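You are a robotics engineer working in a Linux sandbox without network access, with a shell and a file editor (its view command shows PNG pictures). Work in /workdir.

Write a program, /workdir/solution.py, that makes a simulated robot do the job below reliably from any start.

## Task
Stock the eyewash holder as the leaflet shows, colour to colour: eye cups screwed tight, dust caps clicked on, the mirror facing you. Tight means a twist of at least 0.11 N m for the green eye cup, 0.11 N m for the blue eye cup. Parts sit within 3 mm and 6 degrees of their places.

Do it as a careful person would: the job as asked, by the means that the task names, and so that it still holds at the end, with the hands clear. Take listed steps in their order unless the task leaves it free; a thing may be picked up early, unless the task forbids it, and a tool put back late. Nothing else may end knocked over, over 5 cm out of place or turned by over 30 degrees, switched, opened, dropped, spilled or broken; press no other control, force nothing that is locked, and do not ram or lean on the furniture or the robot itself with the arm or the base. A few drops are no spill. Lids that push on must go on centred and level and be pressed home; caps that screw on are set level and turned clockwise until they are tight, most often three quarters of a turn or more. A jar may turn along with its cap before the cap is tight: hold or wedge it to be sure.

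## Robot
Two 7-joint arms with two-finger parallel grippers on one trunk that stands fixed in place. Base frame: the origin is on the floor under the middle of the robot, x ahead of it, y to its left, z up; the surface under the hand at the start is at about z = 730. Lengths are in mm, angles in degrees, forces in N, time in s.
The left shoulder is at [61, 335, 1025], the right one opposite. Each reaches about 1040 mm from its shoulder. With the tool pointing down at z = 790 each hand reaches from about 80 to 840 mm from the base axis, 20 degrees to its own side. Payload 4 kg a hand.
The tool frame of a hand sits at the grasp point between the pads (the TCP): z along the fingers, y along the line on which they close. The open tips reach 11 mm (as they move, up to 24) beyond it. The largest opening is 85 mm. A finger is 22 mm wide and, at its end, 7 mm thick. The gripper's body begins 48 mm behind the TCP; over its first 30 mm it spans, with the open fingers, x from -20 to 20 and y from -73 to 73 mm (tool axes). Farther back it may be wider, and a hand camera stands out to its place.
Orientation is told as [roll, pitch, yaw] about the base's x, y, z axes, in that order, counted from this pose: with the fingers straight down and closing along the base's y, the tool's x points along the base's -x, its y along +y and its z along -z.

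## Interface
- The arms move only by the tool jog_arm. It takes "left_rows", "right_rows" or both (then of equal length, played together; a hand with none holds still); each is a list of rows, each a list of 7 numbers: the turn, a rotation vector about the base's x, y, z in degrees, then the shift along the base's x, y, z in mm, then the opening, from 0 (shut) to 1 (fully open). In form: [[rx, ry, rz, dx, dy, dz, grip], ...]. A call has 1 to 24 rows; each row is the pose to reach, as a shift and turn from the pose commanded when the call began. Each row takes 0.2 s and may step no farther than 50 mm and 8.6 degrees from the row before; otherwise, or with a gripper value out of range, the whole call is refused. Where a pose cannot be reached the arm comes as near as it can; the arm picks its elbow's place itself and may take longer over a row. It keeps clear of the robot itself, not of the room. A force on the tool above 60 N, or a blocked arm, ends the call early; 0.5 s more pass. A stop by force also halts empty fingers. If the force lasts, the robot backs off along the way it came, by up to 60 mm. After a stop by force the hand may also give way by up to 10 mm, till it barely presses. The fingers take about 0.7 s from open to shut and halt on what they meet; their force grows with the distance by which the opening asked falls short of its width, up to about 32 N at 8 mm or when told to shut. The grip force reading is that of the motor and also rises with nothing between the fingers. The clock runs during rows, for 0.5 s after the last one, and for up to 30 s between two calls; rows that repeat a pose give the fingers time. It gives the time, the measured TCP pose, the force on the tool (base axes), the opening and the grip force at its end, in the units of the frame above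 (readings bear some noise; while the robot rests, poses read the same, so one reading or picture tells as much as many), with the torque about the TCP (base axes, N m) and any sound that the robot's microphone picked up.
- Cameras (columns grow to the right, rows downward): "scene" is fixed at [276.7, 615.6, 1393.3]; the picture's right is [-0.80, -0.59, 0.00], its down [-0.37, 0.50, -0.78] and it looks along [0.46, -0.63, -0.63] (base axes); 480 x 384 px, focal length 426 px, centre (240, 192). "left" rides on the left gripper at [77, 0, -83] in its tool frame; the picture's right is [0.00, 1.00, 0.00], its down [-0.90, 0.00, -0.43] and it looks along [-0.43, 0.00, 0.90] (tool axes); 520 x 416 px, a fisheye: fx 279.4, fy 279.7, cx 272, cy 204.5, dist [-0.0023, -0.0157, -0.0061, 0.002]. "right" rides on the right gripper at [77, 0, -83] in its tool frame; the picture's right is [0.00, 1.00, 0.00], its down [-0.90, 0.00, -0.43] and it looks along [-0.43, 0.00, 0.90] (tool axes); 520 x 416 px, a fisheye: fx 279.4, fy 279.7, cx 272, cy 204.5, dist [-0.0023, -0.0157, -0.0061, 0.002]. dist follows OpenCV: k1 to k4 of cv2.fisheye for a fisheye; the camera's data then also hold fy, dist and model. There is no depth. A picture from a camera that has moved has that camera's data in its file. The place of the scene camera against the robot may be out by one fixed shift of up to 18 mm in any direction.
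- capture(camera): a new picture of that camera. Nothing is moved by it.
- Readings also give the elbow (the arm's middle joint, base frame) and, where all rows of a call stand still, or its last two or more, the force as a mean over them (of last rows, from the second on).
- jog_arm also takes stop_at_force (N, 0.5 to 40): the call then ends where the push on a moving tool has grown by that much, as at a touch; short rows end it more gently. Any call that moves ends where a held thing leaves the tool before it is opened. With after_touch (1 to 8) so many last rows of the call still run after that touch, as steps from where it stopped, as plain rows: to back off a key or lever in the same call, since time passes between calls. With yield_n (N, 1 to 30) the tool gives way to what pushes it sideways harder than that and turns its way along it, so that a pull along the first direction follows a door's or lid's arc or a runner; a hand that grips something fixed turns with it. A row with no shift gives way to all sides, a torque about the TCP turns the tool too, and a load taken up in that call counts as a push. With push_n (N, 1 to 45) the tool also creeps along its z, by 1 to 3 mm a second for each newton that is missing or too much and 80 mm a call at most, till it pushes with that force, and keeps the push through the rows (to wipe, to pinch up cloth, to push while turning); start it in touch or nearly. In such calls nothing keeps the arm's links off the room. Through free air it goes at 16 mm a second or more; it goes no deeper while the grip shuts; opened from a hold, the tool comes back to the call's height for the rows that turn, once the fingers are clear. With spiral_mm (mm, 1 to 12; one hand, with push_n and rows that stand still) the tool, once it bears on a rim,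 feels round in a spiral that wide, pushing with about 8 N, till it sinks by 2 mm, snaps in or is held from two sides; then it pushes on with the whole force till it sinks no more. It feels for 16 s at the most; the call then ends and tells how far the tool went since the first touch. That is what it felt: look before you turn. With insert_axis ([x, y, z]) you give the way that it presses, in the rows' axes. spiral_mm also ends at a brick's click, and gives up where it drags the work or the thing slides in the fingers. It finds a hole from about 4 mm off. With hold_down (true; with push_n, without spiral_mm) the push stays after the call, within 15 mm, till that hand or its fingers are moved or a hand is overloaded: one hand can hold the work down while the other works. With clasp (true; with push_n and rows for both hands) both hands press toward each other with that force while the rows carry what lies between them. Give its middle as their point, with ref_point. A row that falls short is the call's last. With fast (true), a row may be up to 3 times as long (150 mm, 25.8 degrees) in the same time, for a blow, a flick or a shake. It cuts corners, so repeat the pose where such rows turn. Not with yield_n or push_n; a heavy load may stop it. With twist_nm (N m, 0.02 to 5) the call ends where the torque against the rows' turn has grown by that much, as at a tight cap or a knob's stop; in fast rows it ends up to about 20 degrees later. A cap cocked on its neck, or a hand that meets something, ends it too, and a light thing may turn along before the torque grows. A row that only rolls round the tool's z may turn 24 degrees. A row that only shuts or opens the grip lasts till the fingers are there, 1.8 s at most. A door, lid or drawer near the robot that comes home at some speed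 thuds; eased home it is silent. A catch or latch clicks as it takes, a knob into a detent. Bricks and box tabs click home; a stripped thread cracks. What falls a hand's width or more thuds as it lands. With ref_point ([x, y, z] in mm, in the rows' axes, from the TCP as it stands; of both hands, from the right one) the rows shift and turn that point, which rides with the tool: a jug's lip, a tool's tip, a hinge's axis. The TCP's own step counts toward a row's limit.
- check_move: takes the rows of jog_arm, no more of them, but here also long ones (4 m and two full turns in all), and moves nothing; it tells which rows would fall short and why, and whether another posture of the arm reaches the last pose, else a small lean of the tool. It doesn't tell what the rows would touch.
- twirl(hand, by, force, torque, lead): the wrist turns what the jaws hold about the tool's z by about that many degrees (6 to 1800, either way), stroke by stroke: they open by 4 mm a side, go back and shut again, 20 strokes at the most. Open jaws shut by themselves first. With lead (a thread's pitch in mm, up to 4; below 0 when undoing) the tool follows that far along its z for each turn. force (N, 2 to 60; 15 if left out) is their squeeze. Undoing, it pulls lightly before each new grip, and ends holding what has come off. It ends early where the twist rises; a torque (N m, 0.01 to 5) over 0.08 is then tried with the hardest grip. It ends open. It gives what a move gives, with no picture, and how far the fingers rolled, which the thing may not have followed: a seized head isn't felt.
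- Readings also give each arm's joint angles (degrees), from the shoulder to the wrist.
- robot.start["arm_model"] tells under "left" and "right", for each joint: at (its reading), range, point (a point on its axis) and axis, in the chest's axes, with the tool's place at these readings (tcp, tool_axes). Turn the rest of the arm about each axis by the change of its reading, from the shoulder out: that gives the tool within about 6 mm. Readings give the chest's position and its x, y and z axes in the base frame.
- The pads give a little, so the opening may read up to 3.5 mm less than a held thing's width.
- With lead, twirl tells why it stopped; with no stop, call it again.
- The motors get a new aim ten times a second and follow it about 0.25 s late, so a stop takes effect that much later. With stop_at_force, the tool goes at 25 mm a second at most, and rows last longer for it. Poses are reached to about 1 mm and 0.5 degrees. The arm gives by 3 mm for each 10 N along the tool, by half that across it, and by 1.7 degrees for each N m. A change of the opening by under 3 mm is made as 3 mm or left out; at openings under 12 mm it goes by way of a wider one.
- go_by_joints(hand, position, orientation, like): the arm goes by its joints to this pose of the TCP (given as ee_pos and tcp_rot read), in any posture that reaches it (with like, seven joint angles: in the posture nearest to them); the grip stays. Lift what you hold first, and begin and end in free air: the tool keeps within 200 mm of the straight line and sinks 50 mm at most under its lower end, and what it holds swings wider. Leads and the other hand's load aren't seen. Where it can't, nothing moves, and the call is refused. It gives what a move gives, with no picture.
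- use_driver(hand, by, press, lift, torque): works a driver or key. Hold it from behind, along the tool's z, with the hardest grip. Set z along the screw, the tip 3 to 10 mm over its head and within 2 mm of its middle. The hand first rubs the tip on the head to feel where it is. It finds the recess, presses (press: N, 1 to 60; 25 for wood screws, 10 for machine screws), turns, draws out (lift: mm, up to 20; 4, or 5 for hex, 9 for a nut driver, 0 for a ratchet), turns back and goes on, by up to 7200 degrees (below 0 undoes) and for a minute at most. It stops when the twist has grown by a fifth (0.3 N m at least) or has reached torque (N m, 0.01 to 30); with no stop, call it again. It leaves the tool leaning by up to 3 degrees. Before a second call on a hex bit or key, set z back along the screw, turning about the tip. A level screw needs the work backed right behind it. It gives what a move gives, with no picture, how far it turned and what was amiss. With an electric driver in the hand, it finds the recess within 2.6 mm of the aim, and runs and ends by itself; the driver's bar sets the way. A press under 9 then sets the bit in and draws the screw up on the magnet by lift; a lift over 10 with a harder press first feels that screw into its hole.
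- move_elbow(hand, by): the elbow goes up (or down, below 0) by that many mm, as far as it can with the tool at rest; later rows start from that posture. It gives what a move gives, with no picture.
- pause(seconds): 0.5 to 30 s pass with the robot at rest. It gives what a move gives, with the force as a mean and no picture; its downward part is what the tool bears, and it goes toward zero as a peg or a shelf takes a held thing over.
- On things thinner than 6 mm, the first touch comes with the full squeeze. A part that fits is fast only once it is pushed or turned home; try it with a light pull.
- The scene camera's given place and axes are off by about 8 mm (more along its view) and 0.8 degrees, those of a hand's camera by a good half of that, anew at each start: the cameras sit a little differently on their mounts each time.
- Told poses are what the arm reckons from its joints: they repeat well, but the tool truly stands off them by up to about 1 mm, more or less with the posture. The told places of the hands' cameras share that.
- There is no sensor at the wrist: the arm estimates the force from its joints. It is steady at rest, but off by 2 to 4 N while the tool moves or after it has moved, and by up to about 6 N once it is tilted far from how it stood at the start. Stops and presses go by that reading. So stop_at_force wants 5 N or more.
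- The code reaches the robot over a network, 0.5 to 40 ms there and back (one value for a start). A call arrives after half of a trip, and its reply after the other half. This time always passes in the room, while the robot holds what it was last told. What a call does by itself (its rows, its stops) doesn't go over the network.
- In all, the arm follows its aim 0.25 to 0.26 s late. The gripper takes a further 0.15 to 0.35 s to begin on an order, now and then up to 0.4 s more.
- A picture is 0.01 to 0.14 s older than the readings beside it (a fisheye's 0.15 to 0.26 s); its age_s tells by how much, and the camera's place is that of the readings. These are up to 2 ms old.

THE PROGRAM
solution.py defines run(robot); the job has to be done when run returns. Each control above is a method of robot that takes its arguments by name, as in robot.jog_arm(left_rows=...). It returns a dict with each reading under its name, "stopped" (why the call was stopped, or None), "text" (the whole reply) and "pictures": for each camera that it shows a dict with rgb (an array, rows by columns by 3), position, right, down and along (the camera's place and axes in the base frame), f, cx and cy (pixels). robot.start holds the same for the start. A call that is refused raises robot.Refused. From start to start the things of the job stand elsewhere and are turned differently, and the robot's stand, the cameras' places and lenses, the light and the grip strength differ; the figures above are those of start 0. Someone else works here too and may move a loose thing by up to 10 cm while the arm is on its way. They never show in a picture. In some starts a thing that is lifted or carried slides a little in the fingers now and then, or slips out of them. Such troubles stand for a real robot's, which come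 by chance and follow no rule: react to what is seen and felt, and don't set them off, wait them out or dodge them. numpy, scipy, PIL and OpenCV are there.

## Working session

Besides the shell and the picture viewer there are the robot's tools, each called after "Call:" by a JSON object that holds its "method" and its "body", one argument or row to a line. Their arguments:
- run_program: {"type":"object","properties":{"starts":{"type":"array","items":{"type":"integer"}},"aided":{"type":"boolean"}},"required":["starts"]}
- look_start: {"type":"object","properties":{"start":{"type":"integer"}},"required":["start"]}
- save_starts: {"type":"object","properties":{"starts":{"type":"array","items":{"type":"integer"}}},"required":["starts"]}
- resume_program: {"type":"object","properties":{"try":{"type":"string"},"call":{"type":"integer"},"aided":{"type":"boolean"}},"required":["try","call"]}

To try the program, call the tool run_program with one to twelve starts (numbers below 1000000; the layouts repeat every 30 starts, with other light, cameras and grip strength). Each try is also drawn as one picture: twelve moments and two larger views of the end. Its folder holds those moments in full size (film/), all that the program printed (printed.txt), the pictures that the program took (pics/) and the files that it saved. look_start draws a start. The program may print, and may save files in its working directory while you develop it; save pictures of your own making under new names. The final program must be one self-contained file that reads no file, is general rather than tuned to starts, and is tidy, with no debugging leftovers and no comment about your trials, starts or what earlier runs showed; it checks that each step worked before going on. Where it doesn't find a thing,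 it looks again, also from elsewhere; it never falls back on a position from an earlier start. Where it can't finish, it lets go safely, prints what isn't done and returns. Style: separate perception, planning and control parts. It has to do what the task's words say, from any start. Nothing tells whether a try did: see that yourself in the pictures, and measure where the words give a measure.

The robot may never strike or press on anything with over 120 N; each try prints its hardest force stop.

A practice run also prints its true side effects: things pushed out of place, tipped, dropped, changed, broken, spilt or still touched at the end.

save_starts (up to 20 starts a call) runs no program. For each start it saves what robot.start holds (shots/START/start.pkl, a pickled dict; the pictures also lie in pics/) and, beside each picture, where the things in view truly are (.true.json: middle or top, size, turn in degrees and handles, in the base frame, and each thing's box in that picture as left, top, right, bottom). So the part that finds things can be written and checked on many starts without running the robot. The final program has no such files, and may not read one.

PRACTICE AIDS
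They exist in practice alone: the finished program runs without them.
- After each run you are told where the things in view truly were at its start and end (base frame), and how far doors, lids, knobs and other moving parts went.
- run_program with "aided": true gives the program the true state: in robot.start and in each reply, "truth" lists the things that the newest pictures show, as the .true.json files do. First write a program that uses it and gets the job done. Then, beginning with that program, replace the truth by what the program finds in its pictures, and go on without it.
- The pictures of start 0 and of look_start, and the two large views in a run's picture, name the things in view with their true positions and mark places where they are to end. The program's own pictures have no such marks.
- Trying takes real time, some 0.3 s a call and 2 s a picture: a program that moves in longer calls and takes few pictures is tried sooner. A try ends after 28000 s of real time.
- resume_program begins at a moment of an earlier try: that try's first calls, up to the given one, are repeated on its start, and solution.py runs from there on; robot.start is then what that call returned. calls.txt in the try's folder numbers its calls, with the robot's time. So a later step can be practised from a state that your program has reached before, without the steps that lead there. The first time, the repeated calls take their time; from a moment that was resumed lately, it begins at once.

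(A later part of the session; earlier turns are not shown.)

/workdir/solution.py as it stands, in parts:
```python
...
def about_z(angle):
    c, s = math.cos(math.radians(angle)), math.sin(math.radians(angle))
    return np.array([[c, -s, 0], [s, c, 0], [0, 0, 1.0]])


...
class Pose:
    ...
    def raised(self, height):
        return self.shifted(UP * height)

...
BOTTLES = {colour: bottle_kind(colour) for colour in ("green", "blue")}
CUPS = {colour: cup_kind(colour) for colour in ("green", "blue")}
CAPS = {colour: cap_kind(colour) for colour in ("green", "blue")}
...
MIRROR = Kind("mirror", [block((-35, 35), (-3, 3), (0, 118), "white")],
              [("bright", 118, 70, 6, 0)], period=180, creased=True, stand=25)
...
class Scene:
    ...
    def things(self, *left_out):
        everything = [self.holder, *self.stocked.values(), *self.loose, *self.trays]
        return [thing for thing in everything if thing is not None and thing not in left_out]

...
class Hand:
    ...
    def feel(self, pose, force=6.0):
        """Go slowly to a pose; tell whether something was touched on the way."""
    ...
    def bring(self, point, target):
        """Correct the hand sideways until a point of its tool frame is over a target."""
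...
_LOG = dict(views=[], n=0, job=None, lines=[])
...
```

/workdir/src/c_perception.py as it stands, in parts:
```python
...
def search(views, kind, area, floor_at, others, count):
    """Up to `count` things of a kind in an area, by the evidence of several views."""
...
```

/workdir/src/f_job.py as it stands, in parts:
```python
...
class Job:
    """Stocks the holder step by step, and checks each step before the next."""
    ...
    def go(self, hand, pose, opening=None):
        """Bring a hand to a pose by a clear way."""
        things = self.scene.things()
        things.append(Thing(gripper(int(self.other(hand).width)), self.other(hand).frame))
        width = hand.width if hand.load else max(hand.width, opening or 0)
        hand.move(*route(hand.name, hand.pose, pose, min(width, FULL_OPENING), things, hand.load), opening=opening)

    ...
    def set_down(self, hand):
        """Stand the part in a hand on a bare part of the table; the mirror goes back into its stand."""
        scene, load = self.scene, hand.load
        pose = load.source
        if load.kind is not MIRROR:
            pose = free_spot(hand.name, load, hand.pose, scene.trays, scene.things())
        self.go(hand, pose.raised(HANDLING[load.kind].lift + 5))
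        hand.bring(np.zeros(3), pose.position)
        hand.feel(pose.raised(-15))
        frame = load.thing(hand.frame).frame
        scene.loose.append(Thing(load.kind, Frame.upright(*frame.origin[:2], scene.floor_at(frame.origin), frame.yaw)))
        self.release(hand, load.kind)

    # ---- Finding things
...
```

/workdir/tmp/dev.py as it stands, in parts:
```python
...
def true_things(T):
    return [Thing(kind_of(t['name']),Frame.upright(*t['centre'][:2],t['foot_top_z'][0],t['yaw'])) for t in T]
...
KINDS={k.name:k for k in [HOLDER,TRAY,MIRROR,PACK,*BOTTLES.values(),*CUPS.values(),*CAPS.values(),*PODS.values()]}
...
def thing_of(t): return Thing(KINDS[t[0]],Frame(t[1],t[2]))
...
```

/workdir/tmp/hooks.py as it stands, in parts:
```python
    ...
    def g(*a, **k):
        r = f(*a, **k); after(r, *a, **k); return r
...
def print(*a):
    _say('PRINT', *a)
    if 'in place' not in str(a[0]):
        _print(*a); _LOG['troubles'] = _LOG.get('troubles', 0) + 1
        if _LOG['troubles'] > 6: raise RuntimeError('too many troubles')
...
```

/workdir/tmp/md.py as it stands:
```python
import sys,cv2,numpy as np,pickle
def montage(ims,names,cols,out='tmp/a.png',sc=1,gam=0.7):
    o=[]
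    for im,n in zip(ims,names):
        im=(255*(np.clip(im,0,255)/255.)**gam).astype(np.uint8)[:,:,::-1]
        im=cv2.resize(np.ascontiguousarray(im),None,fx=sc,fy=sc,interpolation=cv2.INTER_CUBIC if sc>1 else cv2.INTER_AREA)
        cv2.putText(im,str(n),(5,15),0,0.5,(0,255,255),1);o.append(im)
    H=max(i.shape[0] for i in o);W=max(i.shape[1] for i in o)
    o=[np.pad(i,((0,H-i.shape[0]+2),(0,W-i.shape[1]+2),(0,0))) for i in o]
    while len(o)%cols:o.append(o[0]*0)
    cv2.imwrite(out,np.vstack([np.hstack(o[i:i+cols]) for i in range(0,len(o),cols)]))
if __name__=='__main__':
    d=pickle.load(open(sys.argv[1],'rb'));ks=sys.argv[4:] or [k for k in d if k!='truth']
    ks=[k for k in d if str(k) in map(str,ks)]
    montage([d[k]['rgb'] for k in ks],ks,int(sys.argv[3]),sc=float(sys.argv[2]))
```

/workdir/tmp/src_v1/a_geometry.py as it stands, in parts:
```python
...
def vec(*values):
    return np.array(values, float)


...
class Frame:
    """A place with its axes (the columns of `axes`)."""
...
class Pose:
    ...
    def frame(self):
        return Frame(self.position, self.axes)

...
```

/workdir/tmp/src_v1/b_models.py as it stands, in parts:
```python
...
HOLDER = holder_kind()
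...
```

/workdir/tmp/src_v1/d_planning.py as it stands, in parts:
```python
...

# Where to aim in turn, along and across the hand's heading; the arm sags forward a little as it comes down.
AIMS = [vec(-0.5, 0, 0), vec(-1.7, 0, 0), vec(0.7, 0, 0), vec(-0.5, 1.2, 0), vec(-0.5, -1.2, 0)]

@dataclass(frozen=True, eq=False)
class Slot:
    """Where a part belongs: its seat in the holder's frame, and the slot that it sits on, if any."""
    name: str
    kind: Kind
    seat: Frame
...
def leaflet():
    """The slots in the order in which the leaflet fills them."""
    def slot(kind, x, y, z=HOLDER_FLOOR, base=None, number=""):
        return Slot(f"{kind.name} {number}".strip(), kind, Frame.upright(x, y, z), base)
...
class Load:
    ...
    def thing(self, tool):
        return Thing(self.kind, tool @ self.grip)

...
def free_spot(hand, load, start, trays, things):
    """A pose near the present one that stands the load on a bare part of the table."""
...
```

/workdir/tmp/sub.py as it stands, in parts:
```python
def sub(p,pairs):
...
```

```bash
cd /workdir/tmp && cat > t_aim2.py <<'E'
from dev import *
import collections
R=collections.defaultdict(list)
for d in sorted(glob.glob('/workdir/runs/02[89]*')+glob.glob('/workdir/runs/033*')):
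    V=pickle.load(open(d+'/views.pkl','rb'));cur=None;n=0
    for l in open(d+'/log.txt'):
        if m:=re.search(r'choose (.*?) \[',l): cur=m[1];n=0;ready=False
        if 'inhand' in l: ready=True;vi=int(re.search(r' v(\d+)\]',l)[1])
        if cur and 'pod' in cur and ready and (m:=re.search(r'feel (\w+) \w+ target \[(.*?)\] at \[(.*?)\]',l)):
            ready=False;t,a=(np.array(m[i].split(),float) for i in (2,3));v=V[vi];n+=1
            k=KINDS[cur];tool=Frame(*v['tool']);L=thing_of(v['load']);foot=L.frame.origin+a-tool.origin
            H=[thing_of(t) for t in v['things'] if t[0]=='holder'][0];T=true_things(v['truth'])
            TH=[t for t in T if t.kind is HOLDER]
            if not TH: continue
            s=min([s for s in leaflet() if s.kind is k],key=lambda s:np.linalg.norm(((H.frame@s.seat).origin-foot)[:2]))
            tp=min(v['truth'],key=lambda t:np.linalg.norm(vec(*t['centre'])-L.middle))
            dp=(vec(*tp['centre'])-L.middle)[:2];ds=((TH[0].frame@s.seat).origin-(H.frame@s.seat).origin)[:2];e=(foot-(H.frame@s.seat).origin)[:2]
            R[m[1]].append([a[2]-t[2]<9,n,*e,*dp,*ds,*(e+dp-ds),tp['tilt'],int(s.name[-1])])
for h,r in R.items():
    r=np.array(r,float);f=r[r[:,1]==1];print(h,len(f),'aim',f[:,2:4].mean(0),'pod err',f[:,4:6].mean(0),f[:,4:6].std(0),'seat err',f[:,6:8].mean(0),f[:,6:8].std(0),'total',f[:,8:10].mean(0),f[:,8:10].std(0))
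    for i in range(1,5): g=f[f[:,-1]==i];print('  slot',i,g[:,8:10].mean(0),g[:,0].mean())
    print(r[(r[:,0]==0)|(r[:,1]>1)][:,[0,1,4,5,6,7,8,9,10,11]].round(1))
E
OMP_NUM_THREADS=1 python t_aim2.py
```

```text
right 120 aim [-0.37  0.03] pod err [-0.24  0.06] [0.55 0.69] seat err [ 0.64 -0.11] [0.62 0.75] total [-1.25  0.2 ] [0.58 0.58]
  slot 1 [-1.22  0.01] 0.9333333333333333
  slot 2 [-1.1   0.27] 0.9
  slot 3 [-1.27  0.23] 0.9333333333333333
  slot 4 [-1.41  0.29] 0.9666666666666667
[[ 0.   1.   0.6  0.1  0.8 -0.4 -0.7  0.4  1.   1. ]
 [ 1.   2.   0.8 -0.3  1.1 -0.6 -1.4 -0.5  1.   1. ]
 [ 0.   1.  -0.9 -0.1  1.  -0.2 -1.8 -0.3  0.   3. ]
 [ 0.   2.  -0.8 -0.6  1.3  0.2 -3.2 -0.1  0.   3. ]
 [ 1.   3.  -0.9  0.2  1.3 -0.2 -1.5  0.7  2.   3. ]
 [ 0.   1.  -0.4  1.1  0.2  0.2 -0.5  0.8  0.   1. ]
 [ 1.   2.   0.2  0.8  0.6  0.3 -1.4  0.6  1.   1. ]
 [ 0.   1.   0.1 -0.8  0.7 -0.7 -0.7  0.3  0.   3. ]
 [ 0.   2.   0.4 -0.8  1.  -0.8 -3.1  1.   0.   3. ]
 [ 0.   3.   0.7 -0.4  1.2 -1.  -0.   0.8  1.   3. ]
 [ 0.   4.   0.2 -0.4  1.1 -0.9 -1.2  1.1  1.   3. ]
 [ 1.   5.  -0.2 -1.   1.  -0.8 -1.7 -0.2  1.   3. ]
 [ 0.   1.  -0.3 -0.4  0.3  0.1 -1.   0.1  1.   2. ]
 [ 1.   2.   0.2  0.2  0.7 -0.1 -1.2  1.1  0.   2. ]
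 [ 0.   1.   0.1  0.9  0.7  0.2 -1.6  0.9  0.   4. ]
 [ 1.   2.  -0.6  0.9  1.1  0.1 -2.7  0.9  1.   4. ]
 [ 0.   1.   0.5  0.4  0.2  0.1  0.2  0.3  1.   2. ]
 [ 1.   2.   0.2  0.3  0.   0.1 -1.7  1.1  0.   2. ]
 [ 0.   1.  -0.7 -1.   0.1 -1.6 -1.7  1.   0.   2. ]
 [ 0.   2.  -0.3 -0.5  0.7 -1.9 -2.1  1.9  1.   2. ]
 [ 0.   3.   0.1 -1.2  0.8 -1.7 -0.7  0.9  2.   2. ]
 [ 0.   4.  -0.1 -1.3  0.7 -1.9 -0.1  1.3  2.   2. ]
 [ 1.   5.  -1.  -1.   0.6 -1.5 -2.6  0.1  2.   2. ]]
left 120 aim [-0.25 -0.24] pod err [-0.35  0.01] [0.53 0.54] seat err [ 0.76 -0.21] [0.71 0.61] total [-1.35 -0.03] [0.6  0.63]
  slot 1 [-1.27  0.06] 0.9666666666666667
  slot 2 [-1.38 -0.22] 1.0
  slot 3 [-1.29 -0.04] 1.0
  slot 4 [-1.47  0.07] 1.0
[[ 0.   1.   0.4 -0.4  0.9 -1.2 -0.6  0.1  0.   1. ]
 [ 1.   2.   0.3 -0.2  1.2 -0.8 -1.4  0.4  0.   1. ]]
```

```bash
cd /workdir/tmp && python - <<'E'
from sub import sub
sub('d_planning.py',[(('# Where to aim in turn','\n\n\n@dataclass(frozen=True, eq=False)\nclass Slot'),
'''# Where to aim in turn, along and across the hand's heading: the middle, then a ring around it.
# The arm sags forward a little as it comes down.
AIMS = [vec(-0.5, 0, 0) + offset for offset in (
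    np.zeros(3), *(about_z(angle) @ vec(1.3, 0, 0) for angle in (180, 300, 60, 240, 120, 0)))]''')])
sub('f_job.py',[(('        pose = load.source\n','        frame = load.thing(hand.frame).frame'),
'''        pose = load.source
        if load.kind is not MIRROR:
            pose = free_spot(hand.name, load, hand.pose, scene.trays, scene.things())
        for aim in AIMS:
            self.go(hand, pose.raised(45))
            hand.bring(np.zeros(3), pose.position + about_z(pose.heading) @ aim)
            hand.feel(hand.pose.raised(-60))
            if load.kind is not MIRROR or hand.frame.origin[2] < pose.position[2] + MIRROR.stand - 6:
                break
''')])
E
cat > hook_fail.py <<'E'

_put = Job.put; _failed = set()
def _p(self, hand, slot):
    global AIMS
    if slot.kind in _failed: return _put(self, hand, slot)
    _failed.add(slot.kind); keep = AIMS; _LOG['troubles'] = 0
    AIMS = [vec(0, 3.5 if slot.kind not in (*CUPS.values(), *CAPS.values(), *BOTTLES.values()) else 6, 0)] * 2
    try: _put(self, hand, slot)
    finally: AIMS = keep
Job.put = _p
E
cd .. && tmp/build.sh "[0,1,2,3,4,5,6,7,11,15]" && cat tmp/hook_fail.py >> solution.py
```

```text
2008 solution.py
```

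Call:
{"method": "run_program", "body": {
  "starts": [631,637,650],
  "aided": true
}}

```text
start 631: the program ran to its end; ended at 1626 s after 1206 calls; force stops 0; side effects: none; picture: runs/034_start631/film.png
truly, at the start (base frame, mm): eyewash holder middle [594.0, 20.0, 786.0], turned 41.0 degrees; green eyewash bottle middle [654.0, 308.0, 799.0], turned -88.0 degrees; pink pod middle [498.0, 365.0, 775.0], turned -88.0 degrees; pink pod middle [496.0, 415.0, 775.0], turned -88.0 degrees; pink pod middle [548.0, 367.0, 775.0], turned -88.0 degrees; pink pod middle [546.0, 417.0, 775.0], turned -88.0 degrees; eye pad pack middle [604.0, 397.0, 765.0], turned -88.0 degrees; blue eyewash bottle middle [786.0, -222.0, 795.0], turned 108.0 degrees; yellow pod middle [441.0, -279.0, 775.0], turned -100.0 degrees; yellow pod middle [432.0, -328.0, 775.0], turned -100.0 degrees; yellow pod middle [490.0, -288.0, 775.0], turned -100.0 degrees; yellow pod middle [481.0, -337.0, 775.0], turned -100.0 degrees; eye pad pack middle [542.0, -325.0, 765.0], turned -100.0 degrees; mirror middle [661.0, 404.0, 793.0], turned -88.0 degrees; green eye cup middle [582.0, 298.0, 755.0], turned -88.0 degrees; green dust cap middle [508.0, 299.0, 743.0], turned -88.0 degrees
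truly, at the end (base frame, mm): eyewash holder middle [581.0, 20.0, 786.0], turned -90.0 degrees; green eyewash bottle middle [597.0, 132.0, 803.0], turned -102.0 degrees; pink pod middle [497.0, 365.0, 775.0], turned -88.0 degrees; pink pod middle [495.0, 415.0, 775.0], turned -88.0 degrees; pink pod middle [535.0, 74.0, 779.0], turned -91.0 degrees; pink pod middle [545.0, 417.0, 775.0], turned -88.0 degrees; eye pad pack middle [535.0, 133.0, 769.0], turned -90.0 degrees; blue eyewash bottle middle [596.0, -92.0, 803.0], turned 106.0 degrees; yellow pod middle [441.0, -279.0, 775.0], turned -100.0 degrees; yellow pod middle [432.0, -328.0, 775.0], turned -100.0 degrees; yellow pod middle [575.0, 74.0, 779.0], turned -90.0 degrees; yellow pod middle [481.0, -337.0, 775.0], turned -100.0 degrees; eye pad pack middle [542.0, -325.0, 765.0], turned -100.0 degrees; mirror middle [779.0, 409.0, 733.0], turned -78.0 degrees; green eye cup middle [597.0, 132.0, 875.0], turned -89.0 degrees; green dust cap middle [597.0, 132.0, 896.0], turned -45.0 degrees
green bottle: it does not go in.
blue bottle: it does not go in.
green eye cup: it does not go in.
blue eye cup: it does not go in.
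green dust cap: it does not go in.
blue dust cap: it does not go in.
mirror: it does not go in.
mirror: no hand can bring it to its place.
mirror: no hand can bring it to its place.
yellow pod 1: it does not go in.
pink pod 1: it does not go in.
eye pad pack 1: it does not go in.
mirror: the fingers closed on 0 mm instead of 6.
mirror: the fingers closed on 0 mm instead of 6.
mirror: the fingers closed on 0 mm instead of 6.
Not done: mirror
time 1626.1 cpu 71

start 637: the program ran to its end; ended at 1504 s after 1098 calls; force stops 0; side effects: none; picture: runs/034_start637/film.png
truly, at the start (base frame, mm): eyewash holder middle [592.0, 25.0, 786.0], turned -179.0 degrees; green eyewash bottle middle [715.0, 176.0, 795.0], turned 56.0 degrees; pink pod middle [441.0, 264.0, 775.0], turned -99.0 degrees; pink pod middle [449.0, 313.0, 775.0], turned -99.0 degrees; pink pod middle [490.0, 255.0, 775.0], turned -99.0 degrees; pink pod middle [499.0, 305.0, 775.0], turned -99.0 degrees; eye pad pack middle [552.0, 274.0, 765.0], turned -99.0 degrees; blue eyewash bottle middle [797.0, -260.0, 795.0], turned -175.0 degrees; yellow pod middle [469.0, -371.0, 775.0], turned -95.0 degrees; yellow pod middle [465.0, -421.0, 775.0], turned -95.0 degrees; yellow pod middle [519.0, -375.0, 775.0], turned -95.0 degrees; yellow pod middle [515.0, -425.0, 775.0], turned -95.0 degrees; eye pad pack middle [575.0, -408.0, 765.0], turned -95.0 degrees; mirror middle [609.0, 269.0, 793.0], turned -99.0 degrees; green eye cup middle [510.0, 181.0, 755.0], turned -99.0 degrees; green dust cap middle [438.0, 197.0, 743.0], turned -99.0 degrees
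truly, at the end (base frame, mm): eyewash holder middle [582.0, -63.0, 786.0], turned -90.0 degrees; green eyewash bottle middle [598.0, 49.0, 803.0], turned 55.0 degrees; pink pod middle [441.0, 264.0, 775.0], turned -99.0 degrees; pink pod middle [449.0, 313.0, 775.0], turned -99.0 degrees; pink pod middle [490.0, 256.0, 775.0], turned -100.0 degrees; pink pod middle [536.0, -9.0, 779.0], turned -90.0 degrees; eye pad pack middle [536.0, 43.0, 776.0], turned -90.0 degrees; blue eyewash bottle middle [598.0, -175.0, 803.0], turned 156.0 degrees; yellow pod middle [469.0, -371.0, 775.0], turned -95.0 degrees; yellow pod middle [465.0, -421.0, 775.0], turned -95.0 degrees; yellow pod middle [576.0, -9.0, 779.0], turned -90.0 degrees; yellow pod middle [515.0, -425.0, 775.0], turned -95.0 degrees; eye pad pack middle [575.0, -408.0, 765.0], turned -95.0 degrees; mirror middle [682.0, 253.0, 742.0], turned -101.0 degrees; green eye cup middle [598.0, 49.0, 875.0], turned -90.0 degrees; green dust cap middle [598.0, 49.0, 896.0], turned -105.0 degrees
blue bottle: it does not go in.
green eye cup: it does not go in.
blue eye cup: it does not go in.
green dust cap: it does not go in.
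blue dust cap: it does not go in.
mirror: it does not go in.
mirror: the fingers closed on 0 mm instead of 6.
mirror: the fingers closed on 0 mm instead of 6.
yellow pod 1: it does not go in.
mirror: it is not where it was.
mirror: the fingers closed on 0 mm instead of 6.
mirror: the fingers closed on 0 mm instead of 6.
Not done: mirror
time 1504.3 cpu 63

start 650: the program ran to its end; ended at 1526 s after 1078 calls; force stops 0; side effects: none; picture: runs/034_start650/film.png
truly, at the start (base frame, mm): eyewash holder middle [616.0, -154.0, 786.0], turned -19.0 degrees; green eyewash bottle middle [719.0, 73.0, 795.0], turned 115.0 degrees; pink pod middle [445.0, 198.0, 775.0], turned -90.0 degrees; pink pod middle [445.0, 248.0, 775.0], turned -90.0 degrees; pink pod middle [495.0, 198.0, 775.0], turned -90.0 degrees; pink pod middle [495.0, 248.0, 775.0], turned -90.0 degrees; eye pad pack middle [553.0, 227.0, 765.0], turned -90.0 degrees; blue eyewash bottle middle [669.0, -376.0, 799.0], turned -101.0 degrees; yellow pod middle [505.0, -409.0, 775.0], turned -101.0 degrees; yellow pod middle [496.0, -458.0, 775.0], turned -101.0 degrees; yellow pod middle [555.0, -418.0, 775.0], turned -101.0 degrees; yellow pod middle [545.0, -467.0, 775.0], turned -101.0 degrees; eye pad pack middle [606.0, -456.0, 765.0], turned -101.0 degrees; mirror middle [609.0, 232.0, 793.0], turned -90.0 degrees; green eye cup middle [527.0, 129.0, 755.0], turned -90.0 degrees; green dust cap middle [453.0, 132.0, 743.0], turned -90.0 degrees
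truly, at the end (base frame, mm): eyewash holder middle [583.0, -83.0, 786.0], turned -90.0 degrees; green eyewash bottle middle [599.0, 30.0, 803.0], turned 102.0 degrees; pink pod middle [445.0, 198.0, 775.0], turned -89.0 degrees; pink pod middle [444.0, 248.0, 775.0], turned -90.0 degrees; pink pod middle [537.0, -29.0, 779.0], turned -90.0 degrees; pink pod middle [494.0, 248.0, 775.0], turned -90.0 degrees; eye pad pack middle [537.0, 29.0, 769.0], turned -90.0 degrees; blue eyewash bottle middle [599.0, -195.0, 803.0], turned -148.0 degrees; yellow pod middle [505.0, -409.0, 775.0], turned -101.0 degrees; yellow pod middle [496.0, -458.0, 775.0], turned -101.0 degrees; yellow pod middle [577.0, -29.0, 779.0], turned -91.0 degrees; yellow pod middle [545.0, -467.0, 775.0], turned -101.0 degrees; eye pad pack middle [606.0, -456.0, 765.0], turned -101.0 degrees; mirror middle [712.0, 233.0, 733.0], turned -91.0 degrees; green eye cup middle [599.0, 30.0, 875.0], turned -90.0 degrees; green dust cap middle [599.0, 30.0, 896.0], turned -107.0 degrees
green bottle: it does not go in.
blue bottle: it does not go in.
green eye cup: it does not go in.
green dust cap: it does not go in.
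blue dust cap: it does not go in.
mirror: it does not go in.
mirror: the fingers closed on 0 mm instead of 6.
mirror: the fingers closed on 0 mm instead of 6.
eye pad pack 1: it does not go in.
mirror: the fingers closed on 0 mm instead of 6.
mirror: the fingers closed on 0 mm instead of 6.
mirror: the fingers closed on 0 mm instead of 6.
Not done: mirror
time 1525.7 cpu 62
```

```bash
cd /workdir && ls runs | tail -8 && wc -l src/* && cat src/f_job.py
```

```text
033_start623
033_start624
033_start626
033_start627
033_start629
034_start631
034_start637
034_start650
  174 src/a_geometry.py
  295 src/b_models.py
  506 src/c_perception.py
  360 src/d_planning.py
  189 src/e_control.py
  409 src/f_job.py
 1933 total


# ======================================================================================
# The job
# ======================================================================================

ATTEMPTS = 3
CUP_TORQUE = 0.2
CAP_FORCE = 51.0


class Job:
    """Stocks the holder step by step, and checks each step before the next."""

    def __init__(self, robot):
        self.link = Link(robot)
        self.hands = {name: Hand(self.link, name) for name in SIDE}
        self.scene = Scene()
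        self.slots = leaflet()

    def run(self):
        """Do the job and return the names of what could not be done."""
        try:
            self.work()
        except Exception as error:  # whatever it was, the hands have to be cleared
            print(f"Cannot go on: {error}.")
        self.clear_hands()
        return [slot.name for slot in self.missing()]

    def work(self):
        self.get_ready()
        self.persist("turning the holder", self.turn_holder)
        for _ in range(2):
            for slot in self.missing():
                if slot.base is None or slot.base in self.scene.stocked:
                    self.persist(slot.name, self.stock, slot)
            self.inspect()
            if not self.missing():
                return
            self.survey()

    def missing(self):
        return [slot for slot in self.slots if slot not in self.scene.stocked]

    def persist(self, name, step, *arguments):
        """Try a step; after trouble, clear the hands, look at everything anew and try again."""
        for _ in range(ATTEMPTS):
            try:
                step(*arguments)
                return
            except Trouble as trouble:
                print(f"{name}: {trouble}.")
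                self.clear_hands()
                self.survey()

    # ---- Getting about

    def other(self, hand):
        return self.hands["right" if hand.name == "left" else "left"]

    def go(self, hand, pose, opening=None):
        """Bring a hand to a pose by a clear way."""
        things = self.scene.things()
        things.append(Thing(gripper(int(self.other(hand).width)), self.other(hand).frame))
        width = hand.width if hand.load else max(hand.width, opening or 0)
        hand.move(*route(hand.name, hand.pose, pose, min(width, FULL_OPENING), things, hand.load), opening=opening)

    def park(self, hand):
        """Bring a hand home, in the working posture."""
        if sum(hand.pose.gap(home(hand.name))) > 1:
            self.go(hand, home(hand.name))
        if hand.flipped:
            hand.take_posture(home(hand.name))

    def use(self, name):
        """A hand to work with, once the other one is out of the way."""
        hand = self.hands[name]
        self.park(self.other(hand))
        if hand.flipped:
            self.park(hand)
        return hand

    def clear_hands(self):
        for hand in sorted(self.hands.values(), key=lambda hand: hand.load is not None):
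            self.let_go(hand)

    def let_go(self, hand):
        """Put down what a hand may hold and bring it home; if it is stuck, go home by the joints first."""
        for _ in range(ATTEMPTS):
            try:
                if hand.pose.position[2] < TABLE + 220:
                    hand.come_free()
                if hand.load:
                    self.set_down(hand)
                self.park(hand)
                return
            except Trouble as trouble:
                print(f"Clearing the {hand.name} hand: {trouble}.")
            with suppress(Trouble):
                hand.move(drawn_in(hand.name, hand.pose.raised(max(0.0, 1020 - hand.pose.position[2]))))
            with suppress(Trouble):
                hand.take_posture(home(hand.name))

    def set_down(self, hand):
        """Stand the part in a hand on a bare part of the table; the mirror goes back into its stand."""
        scene, load = self.scene, hand.load
        pose = load.source
        if load.kind is not MIRROR:
            pose = free_spot(hand.name, load, hand.pose, scene.trays, scene.things())
        for aim in AIMS:
            self.go(hand, pose.raised(45))
            hand.bring(np.zeros(3), pose.position + about_z(pose.heading) @ aim)
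            hand.feel(hand.pose.raised(-60))
            if load.kind is not MIRROR or hand.frame.origin[2] < pose.position[2] + MIRROR.stand - 6:
                break
        frame = load.thing(hand.frame).frame
        scene.loose.append(Thing(load.kind, Frame.upright(*frame.origin[:2], scene.floor_at(frame.origin), frame.yaw)))
        self.release(hand, load.kind)

    # ---- Finding things

    def look_from(self, name, poses):
        hand, views = self.use(name), []
        for pose in poses:
            self.go(hand, pose, FULL_OPENING)
            views.append(hand.look())
        return views

    def get_ready(self):
        """Take up the working posture, get to know the cameras, and find everything."""
        for hand in self.hands.values():
            hand.take_posture(home(hand.name))
        self.survey([view for name in SIDE for view in self.calibrate_camera(name)])

    def calibrate_camera(self, name):
        """Calibrate a hand's camera on views of the table, and give these views."""
        camera, views = self.hands[name].camera, []
        for poses in (survey_poses(name), further_poses(name)):
            views += self.look_from(name, poses)
            camera.grey = grey_from_table(views)
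            camera.mount, score = calibrate(views)
            if score > 0.65:
                for view in views:
                    view.set_mount(camera.mount)
                return views
        raise Trouble(f"the {name} camera could not be calibrated")

    def look_further(self, find, views, what):
        """Add views from other places until a search succeeds."""
        for name in SIDE:
            views = views + self.look_from(name, further_poses(name))
            if find(views):
                return
        raise Trouble(f"{what} could not be found")

    def survey(self, views=None):
        """Find the holder, the trays and the parts that are still loose."""
        views = views or [view for name in SIDE for view in self.look_from(name, survey_poses(name))]
        if not self.scene.find_holder(views):
            self.look_further(self.scene.find_holder, views, "the holder")
        if not self.scene.trays and not self.scene.find_trays(views):
            self.look_further(self.scene.find_trays, views, "the trays")
        wanted = Counter(slot.kind for slot in self.missing())
        if not self.scene.find_parts(views, wanted):
            with suppress(Trouble):
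                self.look_further(lambda more: self.scene.find_parts(more, wanted), views, "some parts")

    def view_holder(self, name):
        """A view into the holder from the front."""
        view, = self.look_from(name, [viewing_pose(name, self.scene.holder)])
        if not self.scene.follow(view, self.scene.holder):
            raise Trouble("the holder is not where it was")
        return view

    # ---- The steps

    def turn_holder(self):
        """Set the holder between the trays with its front toward the robot."""
        scene, handling = self.scene, HANDLING[HOLDER]
        for _ in range(ATTEMPTS + 1):
            plan = plan_holder_move(scene.holder, scene.trays, scene.loose)
            if plan is None:
                return
            hand, way = self.use(plan[0]), plan[1]
            self.go(hand, drawn_in(hand.name, way[0].raised(60)), handling.opening)
            planned = scene.holder.frame
            if not scene.follow(hand.look(), scene.holder):
                raise Trouble("the holder is not where it was")
            change = scene.holder.frame @ planned.inverse()
            if np.linalg.norm(change.out(way[0].position) - way[0].position) > 4 or abs(change.yaw) > 3:
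                continue
            hand.move(way[0].raised(36))
            if hand.feel(way[0]):
                hand.move(hand.pose.raised(40))
                raise Trouble("the fingers met something on the way to the back plate")
            self.close_on(hand, handling)
            grip = hand.frame.inverse() @ scene.holder.frame
            try:
                hand.move(*(pose.raised(handling.lift + 6) for pose in way), step=15)
                hand.feel(way[-1].raised(-3), force=12)
            finally:
                carried = hand.frame @ grip
                scene.put_holder(Frame.upright(*carried.origin[:2], TABLE, carried.yaw))
                hand.grip(handling.release)
                hand.move(hand.pose.raised(40))
            self.view_holder(hand.name)
        raise Trouble("the holder does not come to face the robot")

    def stock(self, slot):
        """Fill one slot."""
        if slot in self.scene.stocked:
            return
        hand = self.take(slot)
        heard = len(self.link.sounds)
        self.put(hand, slot)
        if slot.kind in CUPS.values():
            self.screw_on(hand, slot)
        elif slot.kind in CAPS.values():
            self.click_on(hand, slot, heard)
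        else:
            if slot.kind in PODS.values():
                self.line_up(hand)
            self.leave(hand, slot)
        self.confirm(hand, slot)
        print(f"The {slot.name} is in place.")

    def seat(self, slot):
        """Where a slot's part has to go, by what was last seen of what it sits in or on."""
        if slot.base is None:
            return self.scene.holder.frame @ slot.seat
        return self.scene.stocked[slot.base].frame @ slot.base.seat.inverse() @ slot.seat

    def take(self, slot):
        """Pick up a part for a slot, and give the hand that holds it."""
        scene, handling = self.scene, HANDLING[slot.kind]
        parts = [part for part in scene.loose if part.kind is slot.kind]
        if not parts:
            raise Trouble("none is to be seen")
        for _ in range(ATTEMPTS + 1):
            part, transfer = choose_part(parts, slot, self.seat(slot), scene.things())
            hand = self.use(transfer.hand)
            if self.reach_for(hand, part, transfer):
                break
        else:
            raise Trouble("the fingers do not get around it")
        tool = hand.frame
        self.close_on(hand, handling)
        hand.load = Load.taken(part, hand.pose, tool, transfer.put)
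        scene.loose.remove(part)
        hand.move(hand.pose.raised(handling.lift), step=10)
        return hand

    def reach_for(self, hand, part, transfer):
        """Bring the open fingers around a part.  If it has been moved meanwhile, stay above and tell so."""
        scene, handling, planned = self.scene, HANDLING[part.kind], replace(part)
        grasp, entry = transfer.grasp(part), part.kind.height - handling.tips + 6
        self.go(hand, drawn_in(hand.name, grasp.raised(max(45, LOOKING_HEIGHT - grasp.position[2]))), handling.opening)
        if not scene.follow_around(hand.look(), part):
            raise Trouble("it is not where it was")
        if part.apart(planned) > 8:
            return False
        self.go(hand, transfer.grasp(part).raised(entry))
        blocked = hand.feel(transfer.grasp(part))
        seen = measure(hand.look(), part, scene.things(part, *scene.trays), span=3)
        if blocked or seen.score < FAINT:
            hand.move(hand.pose.raised(entry + 10))
            return False
        part.frame = seen.frame
        hand.bring(np.zeros(3), transfer.grasp(part).position)
        return True

    def close_on(self, hand, handling):
        width = hand.grip(handling.squeeze)
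        if not handling.holds(width):
            hand.grip(handling.opening)
            hand.move(hand.pose.raised(45))
            raise Trouble(f"the fingers closed on {width:.0f} mm instead of {handling.width:.0f}")

    def look_while_holding(self, hand, slot):
        """Make sure that the part is still held, and measure anew where its seat is."""
        scene, view = self.scene, hand.look()
        if not HANDLING[slot.kind].holds(hand.width):
            hand.load = None
            raise Trouble("it slipped out of the fingers")
        hiding = [hand.load.thing(view.tool)]
        seen = scene.follow(view, scene.holder, hiding)
        if slot.base is not None:
            seen = scene.follow(view, scene.stocked[slot.base], hiding)
        return seen

    def put(self, hand, slot):
        """Bring the part in the hand into its seat."""
        handling = HANDLING[slot.kind]
        rest = THREAD_LENGTH if slot.kind in CUPS.values() else 0.0

        def over_seat(height):
            return hand.load.pose_in(hand.name, self.seat(slot)).raised(rest + height)

        hover = handling.depth + (12 if slot.base is None else 25)
        self.go(hand, drawn_in(hand.name, over_seat(max(hover + 30, TABLE + 120 - self.seat(slot).origin[2]))))
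        seen = self.look_while_holding(hand, slot)
        for aim in AIMS:
            self.go(hand, over_seat(hover))
            if not (self.look_while_holding(hand, slot) or seen):
                raise Trouble("its place is not to be seen")
            hand.move(over_seat(handling.depth + 8), step=10)
            hand.bring(hand.load.grip.origin, self.seat(slot).origin + about_z(hand.pose.heading) @ aim)
            hand.feel(hand.pose.raised(-handling.depth - 14), force=7)
            short = hand.load.thing(hand.frame).frame.origin[2] - self.seat(slot).origin[2] - rest
            if short < max(4, handling.depth - 6):  # any less than on the rim: it has slid down in the fingers
                return
            hand.move(hand.pose.raised(hover - short), step=10)
        raise Trouble("it does not go in")

    def line_up(self, hand):
        """Turn a pod in its socket until its tab lies along the row, if there is room for that."""
        view, load = hand.look(), hand.load
        pod = load.thing(view.tool)
        turn = tab_turn(view, pod)
        turned = replace(hand.pose, heading=hand.pose.heading - turn)
        turned = turned.shifted((hand.pose.axes - turned.axes) @ load.grip.origin)
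        way = [hand.pose, turned, turned.raised(60)]
        if abs(turn) > 3 and passable(hand.name, way, HANDLING[load.kind].release, self.scene.things(), None, 1.5):
            hand.move(turned, step=10)

    def release(self, hand, kind):
        hand.load = None
        hand.grip(HANDLING[kind].release)
        hand.move(hand.pose.raised(kind.height - HANDLING[kind].tips + 25), step=15)

    def leave(self, hand, slot):
        """Let go of a part that is in its seat."""
        self.scene.stocked[slot] = Thing(slot.kind, self.seat(slot))
        self.release(hand, slot.kind)

    def screw_on(self, hand, slot):
        """Tighten the cup that rests on its bottle, while the other hand holds the bottle."""
        helper = self.other(hand)
        swing, near, hold = steadying_poses(helper.name, self.scene.stocked[slot.base])
        self.go(helper, swing, 70)
        self.go(helper, near)
        try:
            helper.move(hold, step=15)
            helper.grip(0)
            self.tighten(hand, slot)
        finally:
            helper.grip(70)
            helper.move(near, step=15)
            helper.move(swing)
        self.park(helper)

    def tighten(self, hand, slot):
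        """A cup that stops early, turns on and on or comes off at a light pull is taken off again."""
        load, hand.load, heading = hand.load, None, hand.pose.heading
        rolled, tight = hand.screw(1.6 * THREAD_TURN, CUP_TORQUE)
        if tight and rolled > 0.8 * THREAD_TURN and hand.tug():
            self.leave(hand, slot)
        else:
            hand.screw(-rolled - 90, 2 * CUP_TORQUE)
            hand.grip(0)
            if hand.feel(hand.pose.raised(25)):
                raise Trouble("it neither screws tight nor comes off")
            hand.load = load
        hand.move(replace(hand.pose, heading=heading))
        if hand.load:
            raise Trouble("it does not screw tight")

    def click_on(self, hand, slot, heard):
        """Press the cap home with the shut fingertips.  A cap that does not click is taken off again."""
        def clicked():
            return any("snap" in sound or "click" in sound for sound in self.link.sounds[heard:])

        holding, load = hand.pose, hand.load
        self.release(hand, slot.kind)
        above = hand.pose.at(self.seat(slot).out(UP * (slot.kind.height + fingertip(0) + 8)))
        hand.move(above.raised(6), opening=0)
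        hand.grip(0)
        hand.feel(above.raised(-14))
        hand.press(CAP_FORCE, clicked)
        hand.move(above.raised(20))
        if not clicked():
            hand.grip(HANDLING[slot.kind].opening)
            hand.feel(holding)
            self.close_on(hand, HANDLING[slot.kind])
            hand.load = load
            hand.move(holding.raised(25), step=10)
            raise Trouble("it does not click")
        self.scene.stocked[slot] = Thing(slot.kind, self.seat(slot))

    def confirm(self, hand, slot):
        """See that the part is in its seat, if need be from a second place."""
        scene, view, thing = self.scene, hand.look(), self.scene.stocked[slot]
        scene.follow(view, scene.holder)
        if not (scene.follow(view, thing) or scene.follow(self.view_holder(hand.name), thing)):
            del scene.stocked[slot]
            raise Trouble("it is not to be seen in its place")

    def inspect(self):
        """Look the holder over with both cameras, and strike off what is no longer in it."""
        views = [self.view_holder(name) for name in SIDE]
        for slot, thing in list(self.scene.stocked.items()):
            if all(self.scene.misses(view, thing) for view in views):
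                print(f"The {slot.name} is gone.")
                del self.scene.stocked[slot]


def run(robot):
    missing = Job(robot).run()
    print("Not done: " + ", ".join(missing) if missing else "The holder is stocked.")
```

```bash
cd /workdir && cat src/e_control.py && cat tmp/hook_fail.py
```

```text
# ======================================================================================
# Control
# ======================================================================================

ROWS_PER_CALL = 24


class Link:
    """The robot together with its newest readings and what it has heard."""

    def __init__(self, robot):
        self.robot = robot
        self.readings = robot.start
        self.sounds = []

    def call(self, tool, **arguments):
        try:
            self.readings = getattr(self.robot, tool)(**arguments)
        except self.robot.Refused as refusal:
            raise Trouble(f"{tool} was refused: {refusal}") from refusal
        if self.readings.get("heard"):
            self.sounds.append(str(self.readings["heard"]))
        return self.readings


class Hand:
    """One arm with its gripper and camera."""

    def __init__(self, link, name):
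        self.link, self.name, self.side = link, name, SIDE[name]
        self.opening = min(FULL_OPENING, self.width)
        self.pose = Pose(self.frame.origin, spin=-180.0 * self.side)
        self.aim = self.frame
        self.camera = Camera()
        self.load = None

    def reading(self, key):
        return self.link.readings[f"{self.name}_{key}"]

    @property
    def width(self):
        return float(self.reading("grip_width"))

    @property
    def flipped(self):
        """Whether the wrist has gone through its stretched pose, so that it bends the wrong way."""
        return self.reading("joint angles")[5] < 0

    @property
    def frame(self):
        turn = Rotation.from_euler("xyz", self.reading("tcp_rot"), degrees=True).as_matrix()
        return Frame(vec(*self.reading("ee_pos")), turn @ FINGERS_DOWN)

    def look(self):
        self.link.call("pause", seconds=0.5)
        picture = self.link.robot.capture(camera=self.name)["pictures"][self.name]
        return View(picture, self.frame, self.width, self.camera)

    def grip(self, opening):
        self.opening = opening
        self._jog([self.aim])
        return self.width

    def move(self, *poses, step=45.0, opening=None):
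        """Go through the poses in straight lines, slowing down at each."""
        if opening is not None:
            self.opening = opening
        stops = (self.pose,) + poses
        rows = [pose for a, b in zip(stops, stops[1:]) for pose in _eased(a, b, step)]
        for first in range(0, len(rows), ROWS_PER_CALL - 4):
            batch = rows[first:first + ROWS_PER_CALL - 4]
            stopped = self._jog([pose.frame for pose in batch])
            self.pose = batch[-1]
            if stopped:
                self._take_stock()
                raise Trouble(f"the {self.name} arm was stopped: {stopped}")
        self._arrive(poses[-1])

    def feel(self, pose, force=6.0):
        """Go slowly to a pose; tell whether something was touched on the way."""
        count = int(np.clip(math.ceil(self.pose.gap(pose)[0] / 5), 1, ROWS_PER_CALL))
        rows = [self.pose.toward(pose, (i + 1) / count).frame for i in range(count)]
        touched = bool(self._jog(rows, stop_at_force=force))
        self.pose = pose
        if touched:
            self._take_stock()
        return touched

    def bring(self, point, target):
        """Correct the hand sideways until a point of its tool frame is over a target."""
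        for _ in range(4):
            miss = (target - self.frame.out(point)) * [1, 1, 0]
            if np.linalg.norm(miss) < 0.3:
                return
            self.pose = self.pose.shifted(miss)
            self._jog([self.pose.frame] * 2)

    def press(self, force, enough):
        """Push down step by step until `enough` says so or the force is reached; then let up."""
        start = self.pose
        for _ in range(30):
            if enough() or self.reading("force")[2] > force:
                break
            self.pose = self.pose.raised(-3)
            if self._jog([self.pose.frame] * 2):
                self._take_stock()
                break
        self.move(start.raised(3), step=10)

    def screw(self, angle, torque):
        """Turn what is held along its thread; tell how far the fingers rolled and whether it got tight."""
        rolled, stopped, wrist = 0.0, None, self.reading("joint angles")[6]
        for _ in range(4):
            if stopped or rolled > abs(angle) - 30:
                break
            reply = self.link.call("twirl", hand=self.name, by=math.copysign(abs(angle) - rolled, angle), force=20,
                                   torque=torque, lead=math.copysign(THREAD_PITCH, angle))
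            rolled, stopped = rolled + abs(reply["fingers rolled"]), reply["stopped"]
        turned = (wrist - self.reading("joint angles")[6]) * self.side
        self.pose = replace(self.pose, heading=self.pose.heading + turned)
        self._take_stock()
        self.opening = self.width
        return rolled, "torque" in (stopped or "")

    def tug(self):
        """Pull lightly at what is between the fingers; tell whether it holds fast."""
        self.grip(0)
        start = self.pose
        fast = self.feel(start.raised(12))
        self.feel(start)
        return fast

    def come_free(self):
        """Rise with care.  Whatever holds the hand back is let go."""
        if not self.load and self.width > 2 and self.reading("grip_force") > 3:
            self.grip(min(FULL_OPENING, self.width + 9))
        if self.feel(self.pose.raised(45), force=12) and self.load:
            self.load = None
            self.come_free()

    def take_posture(self, pose):
        """Go to a pose by the joints, into the posture with the elbow up and out."""
        angles = Rotation.from_matrix(pose.axes @ FINGERS_DOWN).as_euler("xyz", degrees=True)
        self.link.call("go_by_joints", hand=self.name, position=pose.position.tolist(),
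                       orientation=angles.tolist(), like=arm_joints(self.name, pose).tolist())
        self.pose, self.aim = pose, self.frame

    def _jog(self, frames, **options):
        grip = float(np.clip(self.opening / FULL_OPENING, 0, 1))
        rows = [[*turn_vector(f.axes @ self.aim.axes.T).tolist(), *(f.origin - self.aim.origin).tolist(), grip]
                for f in frames]
        reply = self.link.call("jog_arm", **{f"{self.name}_rows": rows}, **options)
        self.aim = frames[-1]
        if reply["stopped"] and "left the tool" in reply["stopped"]:
            self.load = None
            self._take_stock()
            raise Trouble("it slipped out of the fingers")
        return reply["stopped"]

    def _take_stock(self):
        """Go on from where the hand really is."""
        self.aim = self.frame
        twist = (self.aim.axes @ self.pose.axes.T)
        heading = self.pose.heading + math.degrees(math.atan2(twist[1, 0], twist[0, 0]))
        self.pose = replace(self.pose, position=self.aim.origin, heading=heading)

    def _is_at(self, pose, distance, angle):
        here = self.frame
        return (np.linalg.norm(here.origin - pose.position) < distance
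                and np.linalg.norm(turn_vector(here.axes @ pose.axes.T)) < angle)

    def _arrive(self, pose):
        """Take out a small error that is left at the end of a move; a large one is trouble."""
        if not self._is_at(pose, 1.6, 0.5) and self._is_at(pose, 12, 4):
            self.aim = self.frame
            self._jog([pose.frame] * 2)
        if not self._is_at(pose, 4, 2):
            self._take_stock()
            raise Trouble(f"the {self.name} arm fell short")


def _eased(start, end, step):
    """Poses one row apart from start to end, with a half step at either end."""
    distance, angle = start.gap(end)
    count = math.ceil(max(distance / step, angle / (8.0 * min(1.0, step / 30)), 1e-6))
    shares = [(i + 0.5) / count for i in range(count)] + [1.0]
    return [start.toward(end, share) for share in shares]

_put = Job.put; _failed = set()
def _p(self, hand, slot):
    global AIMS
    if slot.kind in _failed: return _put(self, hand, slot)
    _failed.add(slot.kind); keep = AIMS; _LOG['troubles'] = 0
    AIMS = [vec(0, 3.5 if slot.kind not in (*CUPS.values(), *CAPS.values(), *BOTTLES.values()) else 6, 0)] * 2
    try: _put(self, hand, slot)
    finally: AIMS = keep
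Job.put = _p
```

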